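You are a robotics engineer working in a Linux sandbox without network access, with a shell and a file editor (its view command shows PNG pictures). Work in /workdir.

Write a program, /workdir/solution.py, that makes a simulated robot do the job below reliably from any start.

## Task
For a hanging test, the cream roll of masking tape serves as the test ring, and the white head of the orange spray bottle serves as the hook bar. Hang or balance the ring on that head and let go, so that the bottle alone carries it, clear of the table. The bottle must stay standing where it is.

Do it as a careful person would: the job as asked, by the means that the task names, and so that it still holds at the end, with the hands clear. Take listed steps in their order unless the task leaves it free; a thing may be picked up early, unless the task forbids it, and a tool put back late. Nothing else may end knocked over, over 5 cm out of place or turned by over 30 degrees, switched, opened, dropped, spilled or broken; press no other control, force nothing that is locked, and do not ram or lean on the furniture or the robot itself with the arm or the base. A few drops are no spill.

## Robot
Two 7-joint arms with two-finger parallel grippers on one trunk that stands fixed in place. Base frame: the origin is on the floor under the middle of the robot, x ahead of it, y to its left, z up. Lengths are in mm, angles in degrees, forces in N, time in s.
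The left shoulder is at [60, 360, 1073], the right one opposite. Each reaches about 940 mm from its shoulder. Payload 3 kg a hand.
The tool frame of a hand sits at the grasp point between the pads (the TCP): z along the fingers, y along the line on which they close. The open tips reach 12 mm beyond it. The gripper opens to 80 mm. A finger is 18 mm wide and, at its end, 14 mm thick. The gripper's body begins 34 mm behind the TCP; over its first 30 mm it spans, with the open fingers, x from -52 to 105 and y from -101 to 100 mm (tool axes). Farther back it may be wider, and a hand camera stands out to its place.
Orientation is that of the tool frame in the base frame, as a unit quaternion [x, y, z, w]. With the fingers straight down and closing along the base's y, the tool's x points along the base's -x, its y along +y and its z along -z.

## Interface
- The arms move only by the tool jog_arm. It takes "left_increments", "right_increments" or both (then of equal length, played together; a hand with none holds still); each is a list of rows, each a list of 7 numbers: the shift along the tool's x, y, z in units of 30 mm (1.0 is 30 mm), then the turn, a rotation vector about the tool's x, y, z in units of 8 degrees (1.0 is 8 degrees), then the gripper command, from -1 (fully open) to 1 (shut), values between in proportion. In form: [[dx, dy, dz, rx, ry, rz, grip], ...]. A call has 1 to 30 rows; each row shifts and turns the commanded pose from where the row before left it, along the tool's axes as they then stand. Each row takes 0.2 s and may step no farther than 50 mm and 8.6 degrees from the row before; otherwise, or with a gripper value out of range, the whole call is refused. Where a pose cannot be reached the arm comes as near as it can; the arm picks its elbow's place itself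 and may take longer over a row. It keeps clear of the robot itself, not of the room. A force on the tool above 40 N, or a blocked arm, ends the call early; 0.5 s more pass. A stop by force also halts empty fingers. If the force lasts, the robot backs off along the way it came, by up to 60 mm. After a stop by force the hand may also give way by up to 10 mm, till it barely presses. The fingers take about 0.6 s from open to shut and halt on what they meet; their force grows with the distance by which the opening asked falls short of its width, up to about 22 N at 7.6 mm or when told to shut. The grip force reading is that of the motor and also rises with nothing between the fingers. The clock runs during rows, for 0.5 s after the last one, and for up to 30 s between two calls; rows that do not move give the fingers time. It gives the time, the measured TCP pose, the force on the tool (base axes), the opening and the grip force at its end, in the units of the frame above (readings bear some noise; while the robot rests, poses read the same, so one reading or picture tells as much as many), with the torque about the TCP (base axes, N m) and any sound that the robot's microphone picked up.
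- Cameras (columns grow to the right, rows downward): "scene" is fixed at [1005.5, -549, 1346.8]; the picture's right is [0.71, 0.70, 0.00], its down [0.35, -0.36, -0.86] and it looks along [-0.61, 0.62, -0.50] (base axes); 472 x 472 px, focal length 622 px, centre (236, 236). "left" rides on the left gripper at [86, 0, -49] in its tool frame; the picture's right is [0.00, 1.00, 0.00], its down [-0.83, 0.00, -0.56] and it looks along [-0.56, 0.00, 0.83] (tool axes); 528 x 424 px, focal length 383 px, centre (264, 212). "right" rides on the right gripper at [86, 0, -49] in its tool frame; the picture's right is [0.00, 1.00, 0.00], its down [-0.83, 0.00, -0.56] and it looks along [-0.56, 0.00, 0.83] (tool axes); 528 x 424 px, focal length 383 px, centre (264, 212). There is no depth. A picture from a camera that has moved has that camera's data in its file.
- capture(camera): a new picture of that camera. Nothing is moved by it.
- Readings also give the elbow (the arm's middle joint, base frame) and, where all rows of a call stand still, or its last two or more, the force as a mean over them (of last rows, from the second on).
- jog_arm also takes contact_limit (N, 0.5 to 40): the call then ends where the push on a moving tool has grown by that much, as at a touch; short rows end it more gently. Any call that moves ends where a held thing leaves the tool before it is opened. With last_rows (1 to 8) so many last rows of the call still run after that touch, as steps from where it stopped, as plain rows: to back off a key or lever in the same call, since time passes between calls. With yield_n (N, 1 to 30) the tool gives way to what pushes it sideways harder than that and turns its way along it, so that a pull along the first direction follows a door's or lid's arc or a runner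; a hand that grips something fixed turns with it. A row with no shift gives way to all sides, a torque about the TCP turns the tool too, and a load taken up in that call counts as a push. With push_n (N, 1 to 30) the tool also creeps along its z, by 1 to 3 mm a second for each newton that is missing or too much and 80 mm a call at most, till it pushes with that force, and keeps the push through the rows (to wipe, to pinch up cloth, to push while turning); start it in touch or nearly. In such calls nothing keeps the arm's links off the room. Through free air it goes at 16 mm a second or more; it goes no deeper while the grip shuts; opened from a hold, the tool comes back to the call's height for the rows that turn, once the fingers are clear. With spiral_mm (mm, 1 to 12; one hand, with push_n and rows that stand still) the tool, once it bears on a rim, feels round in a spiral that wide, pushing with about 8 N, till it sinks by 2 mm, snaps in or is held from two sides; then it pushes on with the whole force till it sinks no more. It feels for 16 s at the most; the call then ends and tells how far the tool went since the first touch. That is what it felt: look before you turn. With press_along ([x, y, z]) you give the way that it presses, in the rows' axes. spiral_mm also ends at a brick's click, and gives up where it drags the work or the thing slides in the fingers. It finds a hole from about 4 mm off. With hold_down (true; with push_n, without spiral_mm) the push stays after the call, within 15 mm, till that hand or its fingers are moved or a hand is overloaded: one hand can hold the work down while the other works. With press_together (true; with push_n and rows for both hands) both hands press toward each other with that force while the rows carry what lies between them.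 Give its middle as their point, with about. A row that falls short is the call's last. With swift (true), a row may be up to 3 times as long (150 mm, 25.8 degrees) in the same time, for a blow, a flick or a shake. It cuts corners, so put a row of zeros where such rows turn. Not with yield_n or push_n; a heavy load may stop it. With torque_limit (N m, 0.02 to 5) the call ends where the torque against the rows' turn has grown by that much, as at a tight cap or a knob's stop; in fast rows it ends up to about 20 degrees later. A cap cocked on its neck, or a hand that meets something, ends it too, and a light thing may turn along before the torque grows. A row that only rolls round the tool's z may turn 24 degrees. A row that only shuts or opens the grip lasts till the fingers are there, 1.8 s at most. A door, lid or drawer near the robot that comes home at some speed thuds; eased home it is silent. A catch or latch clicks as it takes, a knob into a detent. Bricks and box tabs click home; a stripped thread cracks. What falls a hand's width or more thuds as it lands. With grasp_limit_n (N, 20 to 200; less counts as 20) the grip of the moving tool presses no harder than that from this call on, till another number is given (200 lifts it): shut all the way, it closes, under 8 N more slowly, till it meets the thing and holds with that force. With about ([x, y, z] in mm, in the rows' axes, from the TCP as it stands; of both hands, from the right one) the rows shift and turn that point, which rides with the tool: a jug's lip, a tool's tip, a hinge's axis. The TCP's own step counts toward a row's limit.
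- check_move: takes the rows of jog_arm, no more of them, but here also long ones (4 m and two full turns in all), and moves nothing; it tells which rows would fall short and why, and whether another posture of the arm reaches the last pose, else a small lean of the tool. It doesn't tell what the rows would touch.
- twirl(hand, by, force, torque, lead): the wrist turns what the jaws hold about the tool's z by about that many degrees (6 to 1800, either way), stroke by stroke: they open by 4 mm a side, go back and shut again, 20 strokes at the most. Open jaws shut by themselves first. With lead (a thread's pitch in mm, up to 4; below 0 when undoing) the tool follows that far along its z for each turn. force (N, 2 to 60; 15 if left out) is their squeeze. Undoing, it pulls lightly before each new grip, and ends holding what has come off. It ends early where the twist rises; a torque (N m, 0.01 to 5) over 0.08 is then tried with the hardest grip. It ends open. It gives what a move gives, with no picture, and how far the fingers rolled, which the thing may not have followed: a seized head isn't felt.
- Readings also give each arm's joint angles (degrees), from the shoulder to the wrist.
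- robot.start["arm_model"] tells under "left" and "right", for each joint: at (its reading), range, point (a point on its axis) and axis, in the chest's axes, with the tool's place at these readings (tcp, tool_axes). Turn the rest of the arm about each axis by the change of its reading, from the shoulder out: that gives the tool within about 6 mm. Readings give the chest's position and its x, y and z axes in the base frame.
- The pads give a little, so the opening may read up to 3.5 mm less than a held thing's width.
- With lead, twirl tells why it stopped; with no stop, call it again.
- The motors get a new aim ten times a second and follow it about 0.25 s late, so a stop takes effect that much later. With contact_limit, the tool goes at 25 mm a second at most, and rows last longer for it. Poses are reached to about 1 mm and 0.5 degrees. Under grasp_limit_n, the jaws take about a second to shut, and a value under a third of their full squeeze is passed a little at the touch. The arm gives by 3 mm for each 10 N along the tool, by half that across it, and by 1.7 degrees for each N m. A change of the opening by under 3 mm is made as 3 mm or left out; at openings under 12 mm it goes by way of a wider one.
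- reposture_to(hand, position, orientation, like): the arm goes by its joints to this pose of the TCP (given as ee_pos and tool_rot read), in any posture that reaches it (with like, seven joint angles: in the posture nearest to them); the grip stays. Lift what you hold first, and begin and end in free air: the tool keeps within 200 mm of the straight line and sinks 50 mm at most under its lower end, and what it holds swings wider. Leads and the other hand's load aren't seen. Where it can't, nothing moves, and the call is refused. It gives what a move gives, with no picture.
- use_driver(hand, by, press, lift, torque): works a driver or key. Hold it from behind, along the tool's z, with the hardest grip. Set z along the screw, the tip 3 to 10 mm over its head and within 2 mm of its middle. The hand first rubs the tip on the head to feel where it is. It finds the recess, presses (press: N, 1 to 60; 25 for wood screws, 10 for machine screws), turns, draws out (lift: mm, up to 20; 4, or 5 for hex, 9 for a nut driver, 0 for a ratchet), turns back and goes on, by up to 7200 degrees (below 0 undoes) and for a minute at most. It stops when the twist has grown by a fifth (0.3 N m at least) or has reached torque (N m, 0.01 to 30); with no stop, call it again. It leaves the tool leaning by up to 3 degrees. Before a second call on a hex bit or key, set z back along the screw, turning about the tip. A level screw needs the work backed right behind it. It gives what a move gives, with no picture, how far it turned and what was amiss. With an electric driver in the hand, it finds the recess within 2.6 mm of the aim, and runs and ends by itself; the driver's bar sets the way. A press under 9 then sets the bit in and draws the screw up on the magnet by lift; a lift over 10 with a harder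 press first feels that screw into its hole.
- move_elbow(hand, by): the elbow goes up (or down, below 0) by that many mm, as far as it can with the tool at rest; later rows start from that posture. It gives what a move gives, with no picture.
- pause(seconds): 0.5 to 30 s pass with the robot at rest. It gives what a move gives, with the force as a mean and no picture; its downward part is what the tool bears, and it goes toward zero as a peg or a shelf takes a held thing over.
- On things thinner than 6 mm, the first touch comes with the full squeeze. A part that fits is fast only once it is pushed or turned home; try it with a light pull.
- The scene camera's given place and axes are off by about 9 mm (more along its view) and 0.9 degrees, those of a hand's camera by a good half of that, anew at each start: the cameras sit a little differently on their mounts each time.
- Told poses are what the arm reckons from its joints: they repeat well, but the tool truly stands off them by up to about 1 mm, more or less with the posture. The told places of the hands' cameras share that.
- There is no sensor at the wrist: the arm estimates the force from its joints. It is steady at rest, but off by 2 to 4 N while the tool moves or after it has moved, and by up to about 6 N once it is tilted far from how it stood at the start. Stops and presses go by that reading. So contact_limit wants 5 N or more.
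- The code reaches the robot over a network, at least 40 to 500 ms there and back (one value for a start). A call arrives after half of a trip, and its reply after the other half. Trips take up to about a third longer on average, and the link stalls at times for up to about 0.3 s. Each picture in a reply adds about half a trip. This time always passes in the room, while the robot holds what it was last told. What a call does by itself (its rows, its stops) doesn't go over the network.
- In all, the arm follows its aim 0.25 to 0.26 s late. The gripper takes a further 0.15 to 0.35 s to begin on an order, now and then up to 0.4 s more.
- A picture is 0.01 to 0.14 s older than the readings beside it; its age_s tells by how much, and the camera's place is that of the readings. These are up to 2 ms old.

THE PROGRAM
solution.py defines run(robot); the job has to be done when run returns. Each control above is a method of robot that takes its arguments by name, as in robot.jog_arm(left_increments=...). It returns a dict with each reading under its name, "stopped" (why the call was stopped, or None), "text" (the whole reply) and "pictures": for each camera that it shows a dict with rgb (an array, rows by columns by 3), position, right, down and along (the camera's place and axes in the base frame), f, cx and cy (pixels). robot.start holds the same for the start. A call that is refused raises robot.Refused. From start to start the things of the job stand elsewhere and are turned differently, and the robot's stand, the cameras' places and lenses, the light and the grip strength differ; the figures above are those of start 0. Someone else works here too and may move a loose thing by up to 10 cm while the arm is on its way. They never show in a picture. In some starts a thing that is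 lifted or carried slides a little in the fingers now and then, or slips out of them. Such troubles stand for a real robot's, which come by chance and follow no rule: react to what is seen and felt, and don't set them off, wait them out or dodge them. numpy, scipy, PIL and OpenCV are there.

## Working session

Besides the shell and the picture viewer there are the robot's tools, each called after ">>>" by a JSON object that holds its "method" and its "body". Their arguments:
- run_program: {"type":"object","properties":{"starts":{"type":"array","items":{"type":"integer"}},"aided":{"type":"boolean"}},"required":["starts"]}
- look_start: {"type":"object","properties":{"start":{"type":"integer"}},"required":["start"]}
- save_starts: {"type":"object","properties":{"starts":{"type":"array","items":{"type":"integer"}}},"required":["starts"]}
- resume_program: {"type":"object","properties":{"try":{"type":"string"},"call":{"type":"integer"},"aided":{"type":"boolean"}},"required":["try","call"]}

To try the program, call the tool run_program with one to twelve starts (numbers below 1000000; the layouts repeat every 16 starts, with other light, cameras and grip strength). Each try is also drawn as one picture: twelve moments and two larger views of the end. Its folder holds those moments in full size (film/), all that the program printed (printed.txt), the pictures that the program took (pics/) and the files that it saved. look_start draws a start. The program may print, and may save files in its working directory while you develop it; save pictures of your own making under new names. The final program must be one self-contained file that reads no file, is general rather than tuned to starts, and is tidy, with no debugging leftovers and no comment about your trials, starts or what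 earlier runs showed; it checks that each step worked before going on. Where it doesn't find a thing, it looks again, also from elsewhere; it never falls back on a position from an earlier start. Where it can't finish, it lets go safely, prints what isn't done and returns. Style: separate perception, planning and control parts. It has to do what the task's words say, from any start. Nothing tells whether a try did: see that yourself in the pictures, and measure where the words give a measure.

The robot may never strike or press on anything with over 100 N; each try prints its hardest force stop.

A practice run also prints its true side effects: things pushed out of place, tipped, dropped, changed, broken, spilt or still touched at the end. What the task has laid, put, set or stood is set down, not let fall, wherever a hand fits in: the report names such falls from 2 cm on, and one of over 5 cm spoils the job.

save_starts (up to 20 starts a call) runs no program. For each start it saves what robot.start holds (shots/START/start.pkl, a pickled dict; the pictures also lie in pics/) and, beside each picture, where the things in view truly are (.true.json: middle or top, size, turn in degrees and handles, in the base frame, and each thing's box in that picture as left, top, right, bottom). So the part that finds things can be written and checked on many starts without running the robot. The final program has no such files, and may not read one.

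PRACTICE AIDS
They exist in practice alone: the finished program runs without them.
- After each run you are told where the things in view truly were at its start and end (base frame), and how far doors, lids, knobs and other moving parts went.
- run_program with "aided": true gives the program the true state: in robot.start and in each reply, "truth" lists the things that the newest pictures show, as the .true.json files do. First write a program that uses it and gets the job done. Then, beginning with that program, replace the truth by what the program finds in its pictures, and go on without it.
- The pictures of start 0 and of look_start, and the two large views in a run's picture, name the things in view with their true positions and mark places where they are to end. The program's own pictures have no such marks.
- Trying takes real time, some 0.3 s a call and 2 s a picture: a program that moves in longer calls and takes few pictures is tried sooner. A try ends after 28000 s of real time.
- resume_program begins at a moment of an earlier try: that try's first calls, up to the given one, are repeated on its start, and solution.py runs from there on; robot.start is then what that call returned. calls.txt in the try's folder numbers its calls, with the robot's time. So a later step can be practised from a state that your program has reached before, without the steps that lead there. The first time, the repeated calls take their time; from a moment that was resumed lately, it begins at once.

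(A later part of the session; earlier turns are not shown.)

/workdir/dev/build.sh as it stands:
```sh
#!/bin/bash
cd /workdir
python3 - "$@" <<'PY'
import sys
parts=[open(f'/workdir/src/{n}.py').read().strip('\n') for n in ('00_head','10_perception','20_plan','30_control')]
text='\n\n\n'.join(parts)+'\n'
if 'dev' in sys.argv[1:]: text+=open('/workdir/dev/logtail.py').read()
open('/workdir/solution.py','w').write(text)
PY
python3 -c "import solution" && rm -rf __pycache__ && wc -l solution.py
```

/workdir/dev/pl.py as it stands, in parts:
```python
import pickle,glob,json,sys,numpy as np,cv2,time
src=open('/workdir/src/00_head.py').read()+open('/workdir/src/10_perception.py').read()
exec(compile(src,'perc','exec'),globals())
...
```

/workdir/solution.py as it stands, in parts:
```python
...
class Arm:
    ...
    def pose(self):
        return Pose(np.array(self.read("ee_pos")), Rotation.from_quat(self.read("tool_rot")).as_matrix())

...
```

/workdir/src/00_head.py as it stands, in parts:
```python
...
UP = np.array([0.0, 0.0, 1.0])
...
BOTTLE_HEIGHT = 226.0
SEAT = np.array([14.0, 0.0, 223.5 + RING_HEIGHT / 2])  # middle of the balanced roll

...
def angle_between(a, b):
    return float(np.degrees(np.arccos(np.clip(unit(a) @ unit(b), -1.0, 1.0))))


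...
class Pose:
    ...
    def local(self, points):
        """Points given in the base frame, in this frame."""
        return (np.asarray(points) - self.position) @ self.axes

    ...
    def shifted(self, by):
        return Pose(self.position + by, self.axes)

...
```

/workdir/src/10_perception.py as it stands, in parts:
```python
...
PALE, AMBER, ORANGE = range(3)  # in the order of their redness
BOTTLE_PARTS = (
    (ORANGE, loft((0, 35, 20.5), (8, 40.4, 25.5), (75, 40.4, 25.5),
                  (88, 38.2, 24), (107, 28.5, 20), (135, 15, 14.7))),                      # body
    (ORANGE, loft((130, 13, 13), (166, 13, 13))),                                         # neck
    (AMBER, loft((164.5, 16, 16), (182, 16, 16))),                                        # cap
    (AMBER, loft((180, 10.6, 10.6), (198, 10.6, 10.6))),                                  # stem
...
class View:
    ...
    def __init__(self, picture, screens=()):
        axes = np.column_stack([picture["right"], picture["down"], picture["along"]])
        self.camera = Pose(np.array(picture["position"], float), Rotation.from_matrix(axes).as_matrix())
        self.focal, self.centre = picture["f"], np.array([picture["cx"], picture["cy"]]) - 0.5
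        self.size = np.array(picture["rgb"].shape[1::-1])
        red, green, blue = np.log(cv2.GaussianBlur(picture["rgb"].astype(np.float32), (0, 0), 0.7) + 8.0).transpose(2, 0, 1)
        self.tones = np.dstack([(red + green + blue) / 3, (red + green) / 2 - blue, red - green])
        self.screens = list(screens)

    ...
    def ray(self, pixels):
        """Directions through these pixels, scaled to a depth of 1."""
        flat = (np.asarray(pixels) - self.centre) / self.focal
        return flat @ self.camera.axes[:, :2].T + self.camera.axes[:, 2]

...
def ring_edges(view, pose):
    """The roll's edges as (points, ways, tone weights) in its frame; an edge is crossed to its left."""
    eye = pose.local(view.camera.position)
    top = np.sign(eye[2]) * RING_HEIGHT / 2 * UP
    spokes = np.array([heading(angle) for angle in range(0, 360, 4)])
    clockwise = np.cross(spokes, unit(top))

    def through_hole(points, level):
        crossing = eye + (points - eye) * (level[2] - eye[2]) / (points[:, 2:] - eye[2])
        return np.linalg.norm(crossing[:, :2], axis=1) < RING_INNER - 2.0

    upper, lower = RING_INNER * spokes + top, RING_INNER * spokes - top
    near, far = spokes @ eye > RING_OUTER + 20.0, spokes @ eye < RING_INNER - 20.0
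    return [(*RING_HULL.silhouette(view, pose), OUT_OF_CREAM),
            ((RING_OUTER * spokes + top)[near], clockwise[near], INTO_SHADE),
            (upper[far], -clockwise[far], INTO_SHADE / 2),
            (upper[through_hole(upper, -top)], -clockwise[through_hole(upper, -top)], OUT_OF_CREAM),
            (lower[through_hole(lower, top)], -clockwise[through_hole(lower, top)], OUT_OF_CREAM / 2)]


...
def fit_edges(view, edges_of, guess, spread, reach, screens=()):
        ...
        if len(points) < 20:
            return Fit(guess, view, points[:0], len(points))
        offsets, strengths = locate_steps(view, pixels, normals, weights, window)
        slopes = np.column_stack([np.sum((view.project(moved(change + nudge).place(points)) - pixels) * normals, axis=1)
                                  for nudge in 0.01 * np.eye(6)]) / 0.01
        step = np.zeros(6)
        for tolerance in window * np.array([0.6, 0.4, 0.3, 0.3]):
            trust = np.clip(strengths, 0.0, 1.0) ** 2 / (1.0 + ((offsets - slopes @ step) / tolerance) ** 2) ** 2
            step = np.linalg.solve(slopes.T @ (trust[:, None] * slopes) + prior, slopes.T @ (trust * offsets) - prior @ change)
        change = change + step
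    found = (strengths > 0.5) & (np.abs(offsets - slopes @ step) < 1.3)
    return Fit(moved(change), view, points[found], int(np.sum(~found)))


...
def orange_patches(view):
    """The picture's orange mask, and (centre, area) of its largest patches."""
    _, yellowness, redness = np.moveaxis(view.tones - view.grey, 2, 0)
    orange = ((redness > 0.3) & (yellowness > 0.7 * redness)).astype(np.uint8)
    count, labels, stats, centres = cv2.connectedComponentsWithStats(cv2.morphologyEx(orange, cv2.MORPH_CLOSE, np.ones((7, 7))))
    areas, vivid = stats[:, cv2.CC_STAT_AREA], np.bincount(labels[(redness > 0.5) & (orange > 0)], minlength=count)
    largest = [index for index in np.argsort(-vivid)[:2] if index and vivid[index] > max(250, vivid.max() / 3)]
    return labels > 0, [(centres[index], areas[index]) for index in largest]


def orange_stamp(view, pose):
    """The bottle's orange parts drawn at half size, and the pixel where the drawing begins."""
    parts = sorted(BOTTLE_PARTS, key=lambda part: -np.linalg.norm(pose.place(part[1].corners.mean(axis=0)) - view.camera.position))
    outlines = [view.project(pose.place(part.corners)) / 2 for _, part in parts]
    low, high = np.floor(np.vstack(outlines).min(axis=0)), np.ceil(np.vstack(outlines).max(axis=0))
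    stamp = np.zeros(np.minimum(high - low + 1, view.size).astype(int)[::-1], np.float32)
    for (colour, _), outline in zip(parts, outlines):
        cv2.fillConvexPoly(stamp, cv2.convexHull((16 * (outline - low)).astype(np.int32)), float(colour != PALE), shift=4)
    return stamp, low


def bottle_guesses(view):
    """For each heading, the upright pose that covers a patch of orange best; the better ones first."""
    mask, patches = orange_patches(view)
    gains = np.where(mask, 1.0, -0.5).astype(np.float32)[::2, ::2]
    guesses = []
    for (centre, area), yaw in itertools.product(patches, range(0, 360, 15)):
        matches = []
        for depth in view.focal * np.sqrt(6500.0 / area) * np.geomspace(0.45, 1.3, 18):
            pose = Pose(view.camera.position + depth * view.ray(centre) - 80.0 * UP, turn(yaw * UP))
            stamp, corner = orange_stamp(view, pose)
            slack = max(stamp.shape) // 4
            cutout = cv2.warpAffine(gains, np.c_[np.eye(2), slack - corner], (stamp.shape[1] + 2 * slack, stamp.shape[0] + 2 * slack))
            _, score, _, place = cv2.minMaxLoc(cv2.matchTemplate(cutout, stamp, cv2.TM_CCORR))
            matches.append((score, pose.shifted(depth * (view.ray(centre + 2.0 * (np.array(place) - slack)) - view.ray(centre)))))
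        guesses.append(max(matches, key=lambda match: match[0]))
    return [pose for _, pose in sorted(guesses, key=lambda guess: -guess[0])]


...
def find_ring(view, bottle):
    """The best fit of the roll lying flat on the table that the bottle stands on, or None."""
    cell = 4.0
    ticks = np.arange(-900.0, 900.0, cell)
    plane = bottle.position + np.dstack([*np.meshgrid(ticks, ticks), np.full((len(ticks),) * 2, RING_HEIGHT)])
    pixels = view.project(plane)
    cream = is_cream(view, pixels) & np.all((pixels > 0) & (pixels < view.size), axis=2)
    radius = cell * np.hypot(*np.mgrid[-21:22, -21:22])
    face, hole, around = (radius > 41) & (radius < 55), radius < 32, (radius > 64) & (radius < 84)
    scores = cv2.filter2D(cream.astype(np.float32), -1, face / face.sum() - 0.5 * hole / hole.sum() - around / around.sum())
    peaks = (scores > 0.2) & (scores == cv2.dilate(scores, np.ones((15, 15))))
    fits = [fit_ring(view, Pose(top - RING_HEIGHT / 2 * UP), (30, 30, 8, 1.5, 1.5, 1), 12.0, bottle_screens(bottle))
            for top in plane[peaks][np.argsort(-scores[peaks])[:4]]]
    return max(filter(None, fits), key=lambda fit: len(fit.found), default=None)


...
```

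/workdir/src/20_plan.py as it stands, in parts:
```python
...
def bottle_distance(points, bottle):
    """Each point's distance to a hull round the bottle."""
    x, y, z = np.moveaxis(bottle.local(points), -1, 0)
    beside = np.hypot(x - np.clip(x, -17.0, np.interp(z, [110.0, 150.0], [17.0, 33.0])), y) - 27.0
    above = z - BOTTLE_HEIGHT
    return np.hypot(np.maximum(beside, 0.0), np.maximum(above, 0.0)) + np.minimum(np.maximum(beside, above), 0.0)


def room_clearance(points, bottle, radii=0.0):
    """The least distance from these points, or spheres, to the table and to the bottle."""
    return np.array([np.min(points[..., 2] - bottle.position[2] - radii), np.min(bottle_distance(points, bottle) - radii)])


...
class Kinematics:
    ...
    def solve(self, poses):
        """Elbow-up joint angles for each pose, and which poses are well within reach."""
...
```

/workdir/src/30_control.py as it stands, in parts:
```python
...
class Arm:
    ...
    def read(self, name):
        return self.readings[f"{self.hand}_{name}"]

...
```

```bash
cd /workdir; cat src/30_control*
```

```text
# ---------------------------------------------------------------- control

GAP_OPEN, GAP_READY, GAP_LOOSE, GAP_SHUT = 80.0, 46.0, 31.0, 0.0
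TOUCH = 6.0  # N that count as a touch
DRAG = 8.0   # N on the roll's wall, to draw it along
LIFT = 45.0  # off the table, before the roll is carried
ATTEMPTS = 25


class Setback(Exception):
    """A step went wrong in a way that a new attempt may put right."""


class Failure(Exception):
    """The job cannot be finished."""


class Arm:
    """Moves one arm by jog rows and tells its latest readings."""

    def __init__(self, robot, hand, readings):
        self.robot, self.hand, self.readings = robot, hand, readings
        self.kinematics = Kinematics(robot.start, hand)
        self.opening = GAP_OPEN
        self.load = None  # the roll's pose in the tool frame, while it is held

    def read(self, name):
        return self.readings[f"{self.hand}_{name}"]

    @property
    def pose(self):
        return Pose(np.array(self.read("ee_pos")), Rotation.from_quat(self.read("tool_rot")).as_matrix())

    @property
    def outline(self):
        return self.kinematics.outline(self.read("joint angles"))

    @property
    def holds_wall(self):
        return self.opening == GAP_SHUT and abs(self.read("finger_gap") - RING_WALL) < 6.0

    def check_load(self):
        if self.load and not self.holds_wall:
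            self.load = None
            raise Setback("the roll slipped out of the fingers")

    def jog(self, rows, **limits):
        """Play rows of (shift, turn); returns why they were stopped, or None."""
        grip = 1.0 - 2.0 * self.opening / GAP_OPEN
        rows = [[*map(float, shift / 30.0), *map(float, twist / 8.0), grip] for shift, twist in rows]
        for first in range(0, len(rows), 30):
            reply = self.robot.jog_arm(**{f"{self.hand}_increments": rows[first:first + 30]}, **limits)
            self.readings.update(reply)
            self.check_load()
            if self.load and "left the tool" in (reply["stopped"] or ""):
                raise Setback("the roll slipped in the fingers")
            if reply["stopped"]:
                return reply["stopped"]
        return None

    def follow(self, poses, **limits):
        steps = zip([self.pose] + poses, poses)
        return self.jog([(a.local(b.position), a.turn_to(b)) for a, b in steps], **limits)

    def is_at(self, goal, slack=3.0):
        return (np.linalg.norm(goal.position - self.pose.position) < slack
                and np.linalg.norm(self.pose.turn_to(goal)) < slack)

    def move(self, goal, step=20.0, **limits):
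        """Straight to `goal`, which has to be reached."""
        stopped = self.follow(straight_path(self.pose, goal, step), **limits)
        if stopped or not self.is_at(goal, 5.0):
            raise Setback(f"the {self.hand} hand fell short: {stopped or 'out of reach'}")

    def feel(self, goal, step=3.0):
        """Slowly toward `goal`; tells whether a touch ended the move."""
        return self.follow(straight_path(self.pose, goal, step), contact_limit=TOUCH) is not None

    def rise(self, height, step=15.0):
        """Up by `height`, drawing in toward the shoulder where the arm would not reach straight up."""
        inward = level_toward(self.pose.position, self.kinematics.shoulder)
        goals = [self.pose.shifted(height * (UP + share * inward)) for share in (0.0, 0.1, 0.25)]
        self.follow(straight_path(self.pose, goals[np.argmax(self.kinematics.solve(goals)[1])], step))

    def set_opening(self, opening):
        self.opening, self.load = opening, None
        self.jog([(np.zeros(3), np.zeros(3))])

    def grip(self, ring):
        """Shut the fingers on the wall of the roll, which lies at the pose `ring`."""
        self.set_opening(GAP_SHUT)
        if not self.holds_wall:
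            raise Setback("the fingers missed the roll's wall")
        self.load = self.pose.inverse() @ ring


class Job:
    """Finds, fetches and balances the roll, checking each step."""

    def __init__(self, robot):
        self.robot = robot
        self.readings = dict(robot.start)
        self.arms = {hand: Arm(robot, hand, self.readings) for hand in HANDS}
        self.bottle = None     # its pose
        self.views = []        # pictures of the table so far
        self.used = Counter()  # how often each hand has used each hold
        self.picked_at = None  # the tool's pose where the roll was taken from the table

    def do(self):
        self.locate_bottle()
        for _ in range(ATTEMPTS):
            try:
                if self.attempt():
                    return
            except (Setback, self.robot.Refused) as setback:
                print(f"Trying again: {setback}")
                self.recover()
        raise Failure("the roll could not be balanced in the allowed attempts")

    def attempt(self):
        """Take the next step that the roll's place calls for; tells whether the job is done."""
        trouble = "the roll was not found on the table"
        for camera, ring in self.ring_sightings():
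            if ring.pose.position[2] > self.bottle.position[2] + BOTTLE_HEIGHT / 2:
                return self.confirm_rest(camera, ring)
            if self.fetch(np.r_[ring.pose.position[:2], self.bottle.position[2] + RING_HEIGHT / 2]):
                return False
            trouble = "the roll lies where neither hand can get it"
        raise Failure(trouble)

    def fetch(self, middle):
        """Carry the roll from `middle` to its seat, or draw it nearer; tells whether there was a way."""
        plan = plan_fetch({hand: arm.kinematics for hand, arm in self.arms.items()}, middle, self.bottle,
                          lambda spot: is_bare_table(self.views, spot, middle, self.bottle), self.used)
        if isinstance(plan, Pull):
            self.used[plan.hand, plan.hook] += 1
            self.pull_nearer(plan, middle)
        elif isinstance(plan, Carry):
            self.used[plan.hand, plan.grasp] += 1
            self.carry_to_seat(plan, middle)
        return plan is not None

    def other(self, arm):
        return next(other for other in self.arms.values() if other is not arm)

    def pause(self, seconds):
        self.readings.update(self.robot.pause(seconds=seconds))

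    # -- looking

    def look(self, camera):
        screens = [screen for arm in self.arms.values()
                   for screen in hand_screens(arm.pose, arm.read("finger_gap"), with_palm=arm.hand != camera)]
        return View(self.robot.capture(camera=camera)["pictures"][camera], screens)

    def look_around(self):
        views = {camera: self.look(camera) for camera in (*HANDS, "scene")}
        self.views += views.values()
        return views

    def look_at(self, target):
        """A picture of `target`, taken by the nearer hand from a safe distance."""
        arm = min(self.arms.values(), key=lambda arm: np.linalg.norm(arm.kinematics.shoulder - target))
        with suppress(Setback, self.robot.Refused):
            self.travel(arm, aimed_pose(arm.kinematics, target))
        return self.look(arm.hand)

    def vantages(self):
        """Pictures by camera: first from where the hands are, then from ever new places."""
        yield self.look_around()
        for poses in zip(*(sweep_poses(arm.kinematics) for arm in self.arms.values())):
            for arm, pose in zip(self.arms.values(), poses):
                arm.opening = GAP_OPEN
                with suppress(Setback, self.robot.Refused):
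                    self.travel(arm, pose)
            yield self.look_around()

    def locate_bottle(self):
        """Find the bottle with a hand's camera; a distant or partial view only tells where to look."""
        for views in self.vantages():
            fit = min(filter(None, map(find_bottle, views.values())), default=None,
                      key=lambda fit: (not shows_head(fit), fit.vagueness))
            if fit and (fit.view is views["scene"] or not shows_head(fit)):
                fit = find_bottle(self.look_at(fit.pose.place(BOTTLE_HEIGHT / 2 * UP)))
            if fit and shows_head(fit):
                self.bottle = upright(fit.pose)
                return
        raise Failure("the spray bottle was not found")

    def ring_sightings(self):
        """For each vantage that shows the roll, on the head or on the table: the best camera and its fit."""
        for views in self.vantages():
            fits = {camera: track_ring(view, Pose(self.bottle.place(SEAT))) or find_ring(view, self.bottle)
                    for camera, view in views.items()}
            seen = [(camera, fit) for camera, fit in fits.items() if fit]
            if seen:
                yield min(seen, key=lambda sighting: sighting[1].vagueness)

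    def confirm_rest(self, camera, before):
        """With the hands clear, watch that the roll stays still on the head."""
        ring = before.pose.place(ring_points()), np.zeros(1)
        for arm in self.arms.values():
            if arm_clearance(arm.outline, ring) < 40.0:
                self.park(arm)
                return False
        self.pause(5.0)
        after = track_ring(self.look(camera), before.pose)
        return (after is not None and after.view.apart(before.pose.position, after.pose.position) < 1.5
                and angle_between(before.pose.axes[:, 2], after.pose.axes[:, 2]) < 2.0)

    # -- moving about

    def travel(self, arm, goal):
        """Through free air to `goal`, clear of table, bottle and the other arm."""
        if self.bottle is None:
            arm.move(goal)
            return
        for _ in range(2):
            path = plan_path(arm.kinematics, arm.read("joint angles"), arm.pose, goal,
                             hand_body(arm.opening, arm.load), self.bottle, [self.other(arm).outline])
            if path is None:
                raise Setback(f"there is no clear way for the {arm.hand} hand")
            stopped = arm.follow(path)
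            if stopped:
                raise Setback(f"the {arm.hand} hand was stopped: {stopped}")
            if arm.is_at(goal):
                return
        raise Setback(f"the {arm.hand} hand fell short")

    def park(self, arm):
        if not arm.is_at(rest_pose(arm.kinematics), 10.0):
            self.travel(arm, rest_pose(arm.kinematics))

    # -- fetching

    def come_over(self, arm, goal, middle):
        """Bring the hand over `goal`, a pose at the roll, and return where its camera sees the roll."""
        self.travel(arm, standoff(goal))
        ring = find_ring(self.look(arm.hand), self.bottle)
        if ring is None or np.linalg.norm(ring.pose.position[:2] - middle[:2]) > 25.0:
            raise Setback("the roll is no longer where it was")
        return np.r_[ring.pose.position[:2], middle[2]]

    def pull_nearer(self, pull, middle):
        arm = self.arms[pull.hand]
        self.park(self.other(arm))
        arm.opening = GAP_SHUT
        start = pull.start.shifted(self.come_over(arm, pull.start, middle) - middle)
        arm.move(start.shifted(40.0 * UP))
        if not arm.feel(start.shifted(-40.0 * UP)):
            raise Setback("the fingers touched neither the roll nor the table")
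        if pull.hook.on_wall:
            limits = {"push_n": DRAG, "press_along": [float(part) for part in -UP @ arm.pose.axes]}
        else:
            arm.rise(8.0)
            limits = {"contact_limit": 15.0}
        stopped = arm.follow(straight_path(arm.pose, arm.pose.shifted(pull.shift), 8.0), **limits)
        if stopped:
            raise Setback(f"drawing the roll nearer was stopped: {stopped}")
        arm.follow([arm.pose.shifted(8.0 * (UP - unit(pull.shift)))])
        arm.rise(STANDOFF)

    def pick(self, arm, carry, middle):
        """Grasp the roll's wall at a height felt from the table, and lift it a little."""
        arm.opening = GAP_READY
        middle = self.come_over(arm, carry.grasp.tool_pose(middle, carry.pick_side), middle)
        goal = carry.grasp.tool_pose(middle, carry.pick_side)
        arm.move(goal.shifted(40.0 * UP))
        if not arm.feel(goal.shifted(-35.0 * UP)):
            raise Setback("the fingers did not find the table")
        table = arm.pose.place(finger_points(GAP_READY))[:, 2].min()
        ring = Pose(np.r_[middle[:2], table + RING_HEIGHT / 2])
        self.picked_at = carry.grasp.tool_pose(ring.position, carry.pick_side)
        arm.move(self.picked_at)
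        if cream_share(self.look(arm.hand), ring) < 0.45:
            raise Setback("the roll is no longer between the fingers")
        arm.grip(ring)
        self.bottle = self.bottle.shifted((table - self.bottle.position[2]) * UP)
        arm.rise(LIFT)

    def carry_to_seat(self, carry, middle):
        holder = self.arms[carry.hand]
        watcher = self.other(holder)

        def hover():
            return carry.grasp.tool_pose(self.bottle.place(SEAT), carry.seat_side).shifted(HOVER * UP)

        def way_is_clear():
            grasp = carry.grasp.tool_pose(middle, carry.pick_side)
            return can_carry_past(holder.kinematics, [holder.pose, standoff(grasp), grasp.shifted(LIFT * UP), hover()],
                                  grasp.inverse() @ Pose(middle), self.bottle, watcher.outline)

        post, head = self.survey_head(watcher, holder, hover())
        if not way_is_clear():
            self.park(watcher)
            if not way_is_clear():
                raise Setback("there is no clear way from the roll to the head")
        self.pick(holder, carry, middle)
        self.travel(holder, hover())
        if not watcher.is_at(post):
            self.travel(watcher, post)
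        self.balance(holder, watcher, head)
        holder.rise(60.0, 10.0)
        self.park(holder)

    def survey_head(self, watcher, holder, hover):
        """Find a post from which to watch the seat; returns it, and the bottle's pose as seen from it."""
        hovering = holder.kinematics.outline(holder.kinematics.solve([hover])[0][0])
        post = plan_view(watcher.kinematics, self.bottle.place(SEAT - 34.0 * UP), seat_views(self.bottle),
                         self.bottle, [hovering])
        if post is None:
            raise Setback("the second hand has no view of the bottle's head")
        watcher.opening = GAP_OPEN
        if not watcher.is_at(post, 10.0):
            self.park(holder)
            self.travel(watcher, post)
        fit = track_bottle(self.look(watcher.hand), self.bottle)
        if fit is None or np.linalg.norm(fit.pose.position - self.bottle.position) > 30.0:
            self.locate_bottle()
            raise Setback("the bottle is not where it was")
        self.bottle = upright(Pose(np.r_[fit.pose.position[:2], self.bottle.position[2]], fit.pose.axes))
        return watcher.pose, fit.pose

    # -- balancing

    def gauge(self, watcher, head, expected, height):
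        """The roll's offset from its seat in the bottle's axes, and its axis; it is about `height` above."""
        view = self.look(watcher.hand)
        fit = track_ring(view, Pose(head.place(SEAT + expected)))
        if fit is None:
            raise Setback("the roll does not show over the head")
        if not bottle_is_still(view, head, fit.pose):
            raise Setback("the bottle has shifted")
        seen = head.local(fit.pose.position)[2] - SEAT[2]
        return seat_offset(fit, head, np.clip(height, seen - 6.0, seen + 6.0)), fit.pose.axes[:, 2] @ head.axes

    def set_down(self, holder, offset, axis):
        """Take the held roll from this offset and axis to its seat, level, and lower it till it touches."""
        middle = (holder.pose @ holder.load).position
        levelling = turn_onto(self.bottle.axes @ axis, UP) if angle_between(axis, UP) > 4.0 else np.eye(3)
        seated = Pose(middle - self.bottle.axes @ offset, levelling) @ holder.pose.shifted(-middle)
        if offset[2] < 3.0:
            holder.rise(6.0)
        holder.move(seated.shifted(6.0 * UP), 10.0)
        holder.feel(seated.shifted(-4.0 * UP), 1.5)

    def balance(self, holder, watcher, head):
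        """Set the roll on the head till it is lined up, then loosen the fingers and see that it stays."""
        holder.check_load()
        offset, axis = self.gauge(watcher, head, HOVER * UP, HOVER)
        for tries in range(8):
            self.set_down(holder, offset, axis)
            offset, axis = self.gauge(watcher, head, np.zeros(3), 0.0)
            if np.any(np.abs(offset) > np.array([1.5, 0.7, 1.0]) + 0.15 * tries) or angle_between(axis, UP) > 6.0:
                continue
            ring = holder.pose @ holder.load
            holder.set_opening(GAP_LOOSE)
            offset, axis = self.gauge(watcher, head, np.zeros(3), 0.0)
            if abs(offset[1]) < 2.0 and abs(axis[1]) < np.sin(np.radians(4.0)) and -18.0 < offset[0] < 3.0:
                return
            holder.grip(ring)
            offset, axis = self.gauge(watcher, head, np.zeros(3), 0.0)
        raise Setback("the roll would not lie steady on the head")

    # -- after a setback

    def bring_back(self, arm):
        """Take the held roll to above the place that it was taken from."""
        above = self.picked_at.shifted(LIFT * UP)
        if arm.is_at(above, LIFT + 5.0):
            return
        if room_clearance((arm.pose @ arm.load).place(ring_points()), self.bottle)[1] < 20.0:
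            arm.rise(30.0)
        with suppress(Setback):
            self.park(self.other(arm))
        self.travel(arm, above)

    def lay_down(self, arm):
        """Lower the held roll till it rests, and let go."""
        arm.feel(arm.pose.shifted((self.picked_at.position[2] - 5.0 - arm.pose.position[2]) * UP))
        arm.set_opening(GAP_READY)

    def lift_clear(self, arm):
        """Free the fingers of whatever they have shut on, and raise them off the table and the bottle."""
        if arm.opening == GAP_SHUT and arm.read("finger_gap") > 5.0:
            arm.set_opening(min(GAP_OPEN, arm.read("finger_gap") + 14.0))
        over_table, off_bottle = room_clearance(arm.pose.place(finger_points(arm.opening)), self.bottle)
        if over_table < 80.0 or off_bottle < 60.0:
            arm.rise(max(60.0, STANDOFF - over_table))

    def recover(self):
        """Let things come to rest, empty the hands and lift them clear."""
        self.pause(1.0)
        for arm in self.arms.values():
            for step in (self.bring_back, self.bring_back, self.lay_down, self.lay_down):
                with suppress(Setback, self.robot.Refused):
                    arm.check_load()
                    if arm.load:
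                        step(arm)
            with suppress(Setback, self.robot.Refused):
                self.lift_clear(arm)


def run(robot):
    job = Job(robot)
    try:
        job.do()
    except Failure as failure:
        print(f"Not done: the roll does not rest on the bottle's head, as {failure}.")
    else:
        print("Done: the roll rests on the bottle's head.")
```

```bash
cd /workdir; cp -r src dev/src_v2
python3 - <<'PY'
import re
def sub(path, old, new):
    s=open(path).read()
    assert s.count(old)==1, (path, old, s.count(old))
    open(path,'w').write(s.replace(old,new))
sub('src/00_head.py','SEAT = np.array([14.0,','SEAT = np.array([14.5,')
sub('src/30_control.py','''print(f"Not done: the roll does not rest on the bottle's head, as {failure}.")''',
    '''print(f"Not done: the roll is not seen to rest on the bottle's head; {failure}.")''')
PY
dev/build.sh
awk 'length>120{print FILENAME": "FNR": "length}' src/*.py
python3 -m pyflakes solution.py 2>&1 | head
python3 - <<'PY'
import ast,re
s=open('/workdir/solution.py').read()
t=ast.parse(s)
names=set()
for n in ast.walk(t):
    if isinstance(n,(ast.FunctionDef,ast.ClassDef)): names.add(n.name)
for n in t.body:
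    if isinstance(n,ast.Assign):
        for x in ast.walk(n.targets[0]):
            if isinstance(x,ast.Name): names.add(x.id)
    if isinstance(n,(ast.Import,ast.ImportFrom)):
        for a in n.names: names.add(a.asname or a.name)
print([n for n in sorted(names) if len(re.findall(r'\b'+re.escape(n)+r'\b',s))<2])
PY
```

```text
1310 solution.py
src/10_perception.py: 88: 124
src/10_perception.py: 228: 127
src/10_perception.py: 250: 128
src/10_perception.py: 258: 131
src/10_perception.py: 263: 122
src/10_perception.py: 278: 134
src/10_perception.py: 280: 130
src/10_perception.py: 337: 124
src/20_plan.py: 47: 123
python3.13: No module named pyflakes
['__matmul__', 'run', 'tilt']
```

```bash
cd /workdir
python3 - <<'PY'
def sub(path, old, new):
    s=open(path).read()
    assert s.count(old)==1, (path, old, s.count(old))
    open(path,'w').write(s.replace(old,new))
P='src/10_perception.py'
sub(P,'''        red, green, blue = np.log(cv2.GaussianBlur(picture["rgb"].astype(np.float32), (0, 0), 0.7) + 8.0).transpose(2, 0, 1)
''','''        smooth = cv2.GaussianBlur(picture["rgb"].astype(np.float32), (0, 0), 0.7)
        red, green, blue = np.log(smooth + 8.0).transpose(2, 0, 1)
''')
sub(P,'''            step = np.linalg.solve(slopes.T @ (trust[:, None] * slopes) + prior, slopes.T @ (trust * offsets) - prior @ change)
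''','''            step = np.linalg.solve(slopes.T @ (trust[:, None] * slopes) + prior,
                                   slopes.T @ (trust * offsets) - prior @ change)
''')
sub(P,'''    count, labels, stats, centres = cv2.connectedComponentsWithStats(cv2.morphologyEx(orange, cv2.MORPH_CLOSE, np.ones((7, 7))))
''','''    closed = cv2.morphologyEx(orange, cv2.MORPH_CLOSE, np.ones((7, 7)))
    count, labels, stats, centres = cv2.connectedComponentsWithStats(closed)
''')
sub(P,'''    parts = sorted(BOTTLE_PARTS, key=lambda part: -np.linalg.norm(pose.place(part[1].corners.mean(axis=0)) - view.camera.position))
''','''    eye = pose.local(view.camera.position)
    parts = sorted(BOTTLE_PARTS, key=lambda part: -np.linalg.norm(part[1].corners.mean(axis=0) - eye))
''')
sub(P,'''        cv2.fillConvexPoly(stamp, cv2.convexHull((16 * (outline - low)).astype(np.int32)), float(colour != PALE), shift=4)
''','''        polygon = cv2.convexHull((16 * (outline - low)).astype(np.int32))
        cv2.fillConvexPoly(stamp, polygon, float(colour != PALE), shift=4)
''')
sub(P,'''            cutout = cv2.warpAffine(gains, np.c_[np.eye(2), slack - corner], (stamp.shape[1] + 2 * slack, stamp.shape[0] + 2 * slack))
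            _, score, _, place = cv2.minMaxLoc(cv2.matchTemplate(cutout, stamp, cv2.TM_CCORR))
            matches.append((score, pose.shifted(depth * (view.ray(centre + 2.0 * (np.array(place) - slack)) - view.ray(centre)))))
''','''            size = (stamp.shape[1] + 2 * slack, stamp.shape[0] + 2 * slack)
            cutout = cv2.warpAffine(gains, np.c_[np.eye(2), slack - corner], size)
            _, score, _, place = cv2.minMaxLoc(cv2.matchTemplate(cutout, stamp, cv2.TM_CCORR))
            matched = centre + 2.0 * (np.array(place) - slack)
            matches.append((score, pose.shifted(depth * (view.ray(matched) - view.ray(centre)))))
''')
sub(P,'''    scores = cv2.filter2D(cream.astype(np.float32), -1, face / face.sum() - 0.5 * hole / hole.sum() - around / around.sum())
''','''    pattern = face / face.sum() - 0.5 * hole / hole.sum() - around / around.sum()
    scores = cv2.filter2D(cream.astype(np.float32), -1, pattern)
''')
Q='src/20_plan.py'
sub(Q,'''    return np.array([np.min(points[..., 2] - bottle.position[2] - radii), np.min(bottle_distance(points, bottle) - radii)])
''','''    over_table, off_bottle = points[..., 2] - bottle.position[2], bottle_distance(points, bottle)
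    return np.array([np.min(over_table - radii), np.min(off_bottle - radii)])
''')
sub('src/00_head.py','''
    @property
    def tilt(self):
        return angle_between(self.axes[:, 2], UP)
''','')
PY
grep -n "tilt" dev/logtail.py; dev/build.sh; awk 'length>120{print FILENAME": "FNR": "length}' solution.py; tail -20 solution.py
```

```text
23:        return f"true {B.local(T['masking tape']['centre'])-[14,0,234]} t{T['masking tape']['tilt']}"
26:        o,ax=g0(s,*a); print(f"  {s.readings['time']:.0f}s gauge {o} tilt {np.degrees(ax[:2])} {rel()}"); return o,ax
1315 solution.py
        """Let things come to rest, empty the hands and lift them clear."""
        self.pause(1.0)
        for arm in self.arms.values():
            for step in (self.bring_back, self.bring_back, self.lay_down, self.lay_down):
                with suppress(Setback, self.robot.Refused):
                    arm.check_load()
                    if arm.load:
                        step(arm)
            with suppress(Setback, self.robot.Refused):
                self.lift_clear(arm)


def run(robot):
    job = Job(robot)
    try:
        job.do()
    except Failure as failure:
        print(f"Not done: the roll is not seen to rest on the bottle's head; {failure}.")
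    else:
        print("Done: the roll rests on the bottle's head.")
```

>>> {"method": "run_program", "body": {"starts": [112,113,114,115,116,117,118,119,120,121,122,123], "aided": false}}

```text
start 112: the program ran to its end; ended at 107 s after 54 calls; force stops 0; side effects: none; picture: runs/018_start112/film.png
truly, at the start (base frame, mm): masking tape middle [700.0, 0.0, 762.0], turned -90.0 degrees; small spray bottle middle [685.0, -192.0, 862.0], turned -90.0 degrees; small spray bottle trigger middle [685.0, -161.0, 930.0], turned to -0.0 degrees (shut 0.0, open 20.0)
truly, at the end (base frame, mm): masking tape middle [685.0, -186.0, 984.0], turned -15.0 degrees; small spray bottle middle [685.0, -192.0, 862.0], turned -90.0 degrees; small spray bottle trigger middle [685.0, -161.0, 930.0], turned to -0.0 degrees (shut 0.0, open 20.0)
truly, parts that move: small spray bottle trigger turns from 0 (shut) to 20 (open) degrees: -0 at the start, -0 to -0 on the way, -0 at the end; left notepad cover turns from 0 (shut) to 182 (open) degrees: -0 at the start, -0 to -0 on the way, -0 at the end; right notepad cover turns from 0 (shut) to 182 (open) degrees: -0 at the start, -0 to -0 on the way, -0 at the end
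Trying again: the roll slipped out of the fingers
Done: the roll rests on the bottle's head.

start 113: the program ran to its end; ended at 103 s after 53 calls; force stops 0; side effects: none; picture: runs/018_start113/film.png
truly, at the start (base frame, mm): masking tape middle [900.0, 50.0, 762.0], turned -90.0 degrees; small spray bottle middle [885.0, -142.0, 862.0], turned -90.0 degrees; small spray bottle trigger middle [885.0, -111.0, 930.0], turned to -0.0 degrees (shut 0.0, open 20.0)
truly, at the end (base frame, mm): masking tape middle [885.0, -136.0, 984.0], turned -70.0 degrees; small spray bottle middle [885.0, -141.0, 862.0], turned -90.0 degrees; small spray bottle trigger middle [885.0, -111.0, 930.0], turned to -0.0 degrees (shut 0.0, open 20.0)
truly, parts that move: small spray bottle trigger turns from 0 (shut) to 20 (open) degrees: -0 at the start, -0 to -0 on the way, -0 at the end; left notepad cover turns from 0 (shut) to 182 (open) degrees: -0 at the start, -0 to -0 on the way, -0 at the end; right notepad cover turns from 0 (shut) to 182 (open) degrees: -0 at the start, -0 to -0 on the way, -0 at the end
Done: the roll rests on the bottle's head.

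start 114: the program ran to its end; ended at 72 s after 39 calls; force stops 0; side effects: none; picture: runs/018_start114/film.png
truly, at the start (base frame, mm): masking tape middle [800.0, 150.0, 762.0], turned -90.0 degrees; small spray bottle middle [785.0, -42.0, 862.0], turned -90.0 degrees; small spray bottle trigger middle [785.0, -11.0, 930.0], turned to -0.0 degrees (shut 0.0, open 20.0)
truly, at the end (base frame, mm): masking tape middle [785.0, -35.0, 984.0], turned -133.0 degrees; small spray bottle middle [785.0, -42.0, 862.0], turned -90.0 degrees; small spray bottle trigger middle [785.0, -11.0, 930.0], turned to -0.0 degrees (shut 0.0, open 20.0)
truly, parts that move: small spray bottle trigger turns from 0 (shut) to 20 (open) degrees: -0 at the start, -0 to -0 on the way, -0 at the end
Done: the roll rests on the bottle's head.

start 115: the program ran to its end; ended at 119 s after 59 calls; force stops 0; side effects: none; picture: runs/018_start115/film.png
truly, at the start (base frame, mm): masking tape middle [850.0, 100.0, 762.0], turned -90.0 degrees; small spray bottle middle [835.0, -92.0, 862.0], turned -90.0 degrees; small spray bottle trigger middle [835.0, -61.0, 930.0], turned to -0.0 degrees (shut 0.0, open 20.0)
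truly, at the end (base frame, mm): masking tape middle [835.0, -85.0, 984.0], turned -57.0 degrees; small spray bottle middle [835.0, -92.0, 862.0], turned -90.0 degrees; small spray bottle trigger middle [835.0, -61.0, 930.0], turned to -0.0 degrees (shut 0.0, open 20.0)
truly, parts that move: small spray bottle trigger turns from 0 (shut) to 20 (open) degrees: -0 at the start, -0 to -0 on the way, -0 at the end; left notepad cover turns from 0 (shut) to 182 (open) degrees: -0 at the start, -0 to -0 on the way, -0 at the end; right notepad cover turns from 0 (shut) to 182 (open) degrees: -0 at the start, -0 to -0 on the way, -0 at the end
Done: the roll rests on the bottle's head.

start 116: the program ran to its end; ended at 107 s after 67 calls; force stops 0; side effects: none; picture: runs/018_start116/film.png
truly, at the start (base frame, mm): masking tape middle [800.0, 150.0, 762.0], turned -90.0 degrees; small spray bottle middle [785.0, -42.0, 862.0], turned -90.0 degrees; small spray bottle trigger middle [785.0, -11.0, 930.0], turned to -0.0 degrees (shut 0.0, open 20.0)
truly, at the end (base frame, mm): masking tape middle [786.0, -35.0, 984.0], turned -140.0 degrees; small spray bottle middle [785.0, -42.0, 862.0], turned -90.0 degrees; small spray bottle trigger middle [785.0, -11.0, 930.0], turned to -0.0 degrees (shut 0.0, open 20.0)
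truly, parts that move: small spray bottle trigger turns from 0 (shut) to 20 (open) degrees: -0 at the start, -0 to -0 on the way, -0 at the end; right notepad cover turns from 0 (shut) to 182 (open) degrees: -0 at the start, -0 to -0 on the way, -0 at the end; left notepad cover turns from 0 (shut) to 182 (open) degrees: -0 at the start, -0 to -0 on the way, -0 at the end
Trying again: the roll slipped out of the fingers
Trying again: the roll slipped out of the fingers
Done: the roll rests on the bottle's head.

start 117: the program ran to its end; ended at 161 s after 72 calls; force stops 0; side effects: none; picture: runs/018_start117/film.png
truly, at the start (base frame, mm): masking tape middle [750.0, 50.0, 762.0], turned -90.0 degrees; small spray bottle middle [735.0, -142.0, 862.0], turned -90.0 degrees; small spray bottle trigger middle [735.0, -111.0, 930.0], turned to -0.0 degrees (shut 0.0, open 20.0)
truly, at the end (base frame, mm): masking tape middle [735.0, -134.0, 984.0], turned -6.0 degrees; small spray bottle middle [735.0, -142.0, 862.0], turned -90.0 degrees; small spray bottle trigger middle [735.0, -111.0, 930.0], turned to -0.0 degrees (shut 0.0, open 20.0)
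truly, parts that move: small spray bottle trigger turns from 0 (shut) to 20 (open) degrees: -0 at the start, -0 to -0 on the way, -0 at the end; left notepad cover turns from 0 (shut) to 182 (open) degrees: -0 at the start, -0 to -0 on the way, -0 at the end; right notepad cover turns from 0 (shut) to 182 (open) degrees: -0 at the start, -0 to -0 on the way, -0 at the end
Trying again: the roll slipped out of the fingers
Trying again: the roll slipped out of the fingers
Done: the roll rests on the bottle's head.

start 118: the program ran to its end; ended at 71 s after 37 calls; force stops 0; side effects: none; picture: runs/018_start118/film.png
truly, at the start (base frame, mm): masking tape middle [750.0, 100.0, 762.0], turned -90.0 degrees; small spray bottle middle [735.0, -92.0, 862.0], turned -90.0 degrees; small spray bottle trigger middle [735.0, -61.0, 930.0], turned to -0.0 degrees (shut 0.0, open 20.0)
truly, at the end (base frame, mm): masking tape middle [735.0, -86.0, 984.0], turned -120.0 degrees; small spray bottle middle [735.0, -92.0, 862.0], turned -90.0 degrees; small spray bottle trigger middle [735.0, -61.0, 930.0], turned to -0.0 degrees (shut 0.0, open 20.0)
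truly, parts that move: small spray bottle trigger turns from 0 (shut) to 20 (open) degrees: -0 at the start, -0 to -0 on the way, -0 at the end
Done: the roll rests on the bottle's head.

start 119: the program ran to its end; ended at 59 s after 35 calls; force stops 0; side effects: none; picture: runs/018_start119/film.png
truly, at the start (base frame, mm): masking tape middle [750.0, 200.0, 762.0], turned -90.0 degrees; small spray bottle middle [735.0, 8.0, 862.0], turned -90.0 degrees; small spray bottle trigger middle [735.0, 39.0, 930.0], turned to -0.0 degrees (shut 0.0, open 20.0)
truly, at the end (base frame, mm): masking tape middle [735.0, 14.0, 984.0], turned -120.0 degrees; small spray bottle middle [735.0, 8.0, 862.0], turned -90.0 degrees; small spray bottle trigger middle [735.0, 39.0, 930.0], turned to -0.0 degrees (shut 0.0, open 20.0)
truly, parts that move: small spray bottle trigger turns from 0 (shut) to 20 (open) degrees: -0 at the start, -0 to -0 on the way, -0 at the end
Done: the roll rests on the bottle's head.

start 120: the program ran to its end; ended at 65 s after 38 calls; force stops 0; side effects: none; picture: runs/018_start120/film.png
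truly, at the start (base frame, mm): masking tape middle [750.0, 100.0, 762.0], turned -90.0 degrees; small spray bottle middle [735.0, -92.0, 862.0], turned -90.0 degrees; small spray bottle trigger middle [735.0, -61.0, 930.0], turned to -0.0 degrees (shut 0.0, open 20.0)
truly, at the end (base frame, mm): masking tape middle [736.0, -84.0, 984.0], turned -131.0 degrees; small spray bottle middle [735.0, -92.0, 862.0], turned -90.0 degrees; small spray bottle trigger middle [735.0, -61.0, 930.0], turned to -0.0 degrees (shut 0.0, open 20.0)
truly, parts that move: small spray bottle trigger turns from 0 (shut) to 20 (open) degrees: -0 at the start, -0 to -0 on the way, -0 at the end
Done: the roll rests on the bottle's head.

start 121: the program ran to its end; ended at 102 s after 50 calls; force stops 0; side effects: none; picture: runs/018_start121/film.png
truly, at the start (base frame, mm): masking tape middle [700.0, 150.0, 762.0], turned -90.0 degrees; small spray bottle middle [685.0, -42.0, 862.0], turned -90.0 degrees; small spray bottle trigger middle [685.0, -11.0, 930.0], turned to -0.0 degrees (shut 0.0, open 20.0)
truly, at the end (base frame, mm): masking tape middle [685.0, -35.0, 984.0], turned -143.0 degrees; small spray bottle middle [685.0, -41.0, 862.0], turned -90.0 degrees; small spray bottle trigger middle [685.0, -11.0, 930.0], turned to -0.0 degrees (shut 0.0, open 20.0)
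truly, parts that move: small spray bottle trigger turns from 0 (shut) to 20 (open) degrees: -0 at the start, -0 to -0 on the way, -0 at the end
Trying again: the roll is no longer between the fingers
Done: the roll rests on the bottle's head.

start 122: the program ran to its end; ended at 50 s after 31 calls; force stops 0; side effects: none; picture: runs/018_start122/film.png
truly, at the start (base frame, mm): masking tape middle [750.0, 100.0, 762.0], turned -90.0 degrees; small spray bottle middle [735.0, -92.0, 862.0], turned -90.0 degrees; small spray bottle trigger middle [735.0, -61.0, 930.0], turned to -0.0 degrees (shut 0.0, open 20.0)
truly, at the end (base frame, mm): masking tape middle [734.0, -89.0, 983.0], turned -127.0 degrees; small spray bottle middle [735.0, -91.0, 862.0], turned -90.0 degrees; small spray bottle trigger middle [735.0, -61.0, 930.0], turned to -0.0 degrees (shut 0.0, open 20.0)
truly, parts that move: small spray bottle trigger turns from 0 (shut) to 20 (open) degrees: -0 at the start, -0 to -0 on the way, -0 at the end
Done: the roll rests on the bottle's head.

start 123: the program ran to its end; ended at 183 s after 91 calls; force stops 1, the hardest at 40 N; side effects: none; picture: runs/018_start123/film.png
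truly, at the start (base frame, mm): masking tape middle [850.0, 0.0, 762.0], turned -90.0 degrees; small spray bottle middle [835.0, -192.0, 862.0], turned -90.0 degrees
truly, at the end (base frame, mm): masking tape middle [836.0, -193.0, 982.0], turned -79.0 degrees; small spray bottle middle [835.0, -192.0, 862.0], turned -90.0 degrees; small spray bottle trigger middle [835.0, -161.0, 930.0], turned to -0.0 degrees (shut 0.0, open 20.0)
truly, parts that move: small spray bottle trigger turns from 0 (shut) to 20 (open) degrees: -0 at the start, -0 to -0 on the way, -0 at the end; left notepad cover turns from 0 (shut) to 182 (open) degrees: -0 at the start, -0 to -0 on the way, -0 at the end; right notepad cover turns from 0 (shut) to 182 (open) degrees: -0 at the start, -0 to -0 on the way, -0 at the end
Trying again: the roll slipped out of the fingers
Done: the roll rests on the bottle's head.
```

View /workdir/runs/018_start123/film.png

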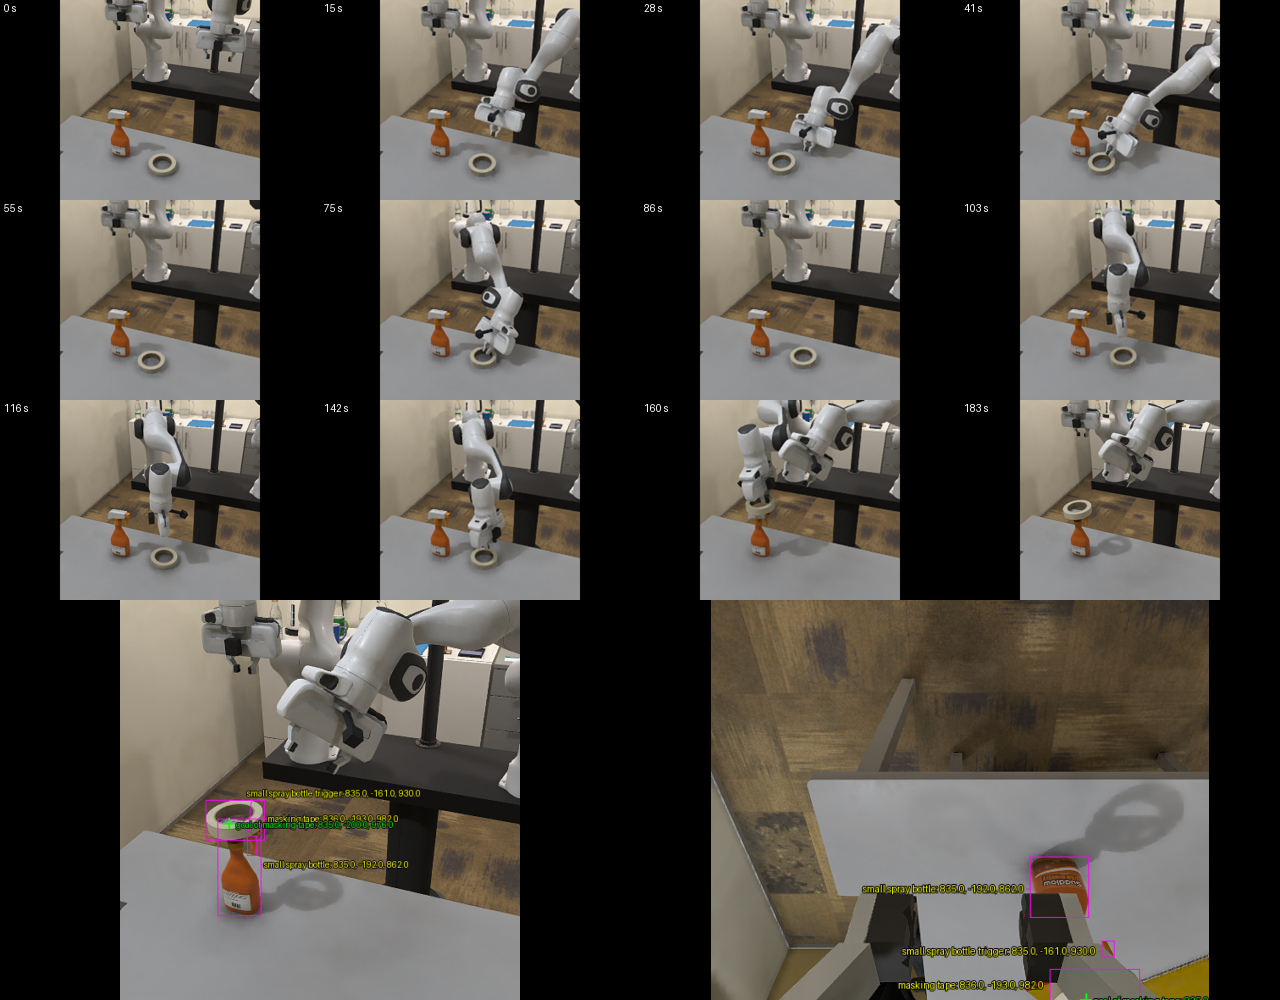

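```bash
cd /workdir; ls runs/018_start123 runs/018_start123/pics; cut -c1-260 runs/018_start123/calls.txt
```

```text
runs/018_start123:
calls.txt
film
film.png
pics
printed.txt
solution.py

runs/018_start123/pics:
000_left.json
000_left.png
000_right.json
000_right.png
000_scene.json
000_scene.png
001_left.json
001_left.png
002_right.json
002_right.png
003_scene.json
003_scene.png
004_left.json
004_left.png
005_right.json
005_right.png
006_scene.json
006_scene.png
011_left.json
011_left.png
020_left.json
020_left.png
021_right.json
021_right.png
022_scene.json
022_scene.png
025_left.json
025_left.png
032_left.json
032_left.png
033_right.json
033_right.png
035_scene.json
035_scene.png
041_right.json
041_right.png
050_left.json
050_left.png
051_right.json
051_right.png
052_scene.json
052_scene.png
057_left.json
057_left.png
062_right.json
062_right.png
067_right.json
067_right.png
073_left.json
073_left.png
074_right.json
074_right.png
075_scene.json
075_scene.png
079_left.json
079_left.png
083_right.json
083_right.png
088_right.json
088_right.png
095_left.json
095_left.png
098_left.json
098_left.png
102_left.json
102_left.png
105_left.json
105_left.png
109_left.json
109_left.png
110_right.json
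110_right.png
111_scene.json
111_scene.png
113_left.json
113_left.png
1 0.1 s capture
2 0.2 s capture
3 0.4 s capture
4 3.5 s capture
5 3.6 s capture
6 3.8 s capture
7 8.6 s jog_arm
8 15.5 s jog_arm
9 16.3 s jog_arm
10 16.4 s capture
11 18.2 s jog_arm
12 21.9 s jog_arm
13 22.7 s jog_arm
14 26.7 s jog_arm
15 27.5 s jog_arm
16 29.7 s jog_arm
17 29.8 s capture
18 29.9 s capture
19 30.1 s capture
20 35.5 s jog_arm
21 35.6 s capture
22 37.5 s jog_arm
23 40.5 s jog_arm
24 42.3 s jog_arm
25 43.1 s jog_arm
26 45.4 s jog_arm
27 45.4 s capture
28 45.6 s capture
29 45.7 s capture
30 55.4 s jog_arm
31 56.4 s jog_arm
32 63.3 s jog_arm
33 63.4 s capture
34 65.5 s jog_arm
35 69.1 s jog_arm
36 69.9 s jog_arm
37 73.9 s jog_arm
38 74.7 s jog_arm
39 76.9 s jog_arm
40 77.0 s capture
41 77.1 s capture
42 77.3 s capture
43 85.5 s jog_arm
44 91.1 s jog_arm
45 91.2 s capture
46 97.0 s jog_arm
47 102.9 s jog_arm
48 103.0 s capture
49 105.0 s jog_arm
50 108.7 s jog_arm
51 109.5 s jog_arm
52 109.6 s capture
53 111.4 s jog_arm
54 112.8 s jog_arm
55 114.3 s pause
56 116.0 s jog_arm
57 116.0 s capture
58 116.2 s capture
59 116.3 s capture
60 124.1 s jog_arm
61 129.3 s jog_arm
62 129.4 s capture
63 134.8 s jog_arm
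64 140.8 s jog_arm
65 140.9 s capture
66 142.5 s jog_arm
67 146.6 s jog_arm
68 147.4 s jog_arm
69 147.5 s capture
70 149.5 s jog_arm
71 150.7 s jog_arm
72 154.6 s jog_arm
73 159.7 s jog_arm
74 159.7 s capture
75 161.1 s jog_arm
76 163.1 s jog_arm
77 163.2 s capture
78 164.2 s jog_arm
79 165.0 s jog_arm
80 167.6 s jog_arm
81 167.8 s capture
82 169.0 s jog_arm
83 169.0 s capture
84 171.0 s jog_arm
85 174.7 s jog_arm
86 175.7 s jog_arm
87 175.8 s capture
88 175.9 s capture
89 176.1 s capture
90 182.8 s pause
91 182.9 s capture
```

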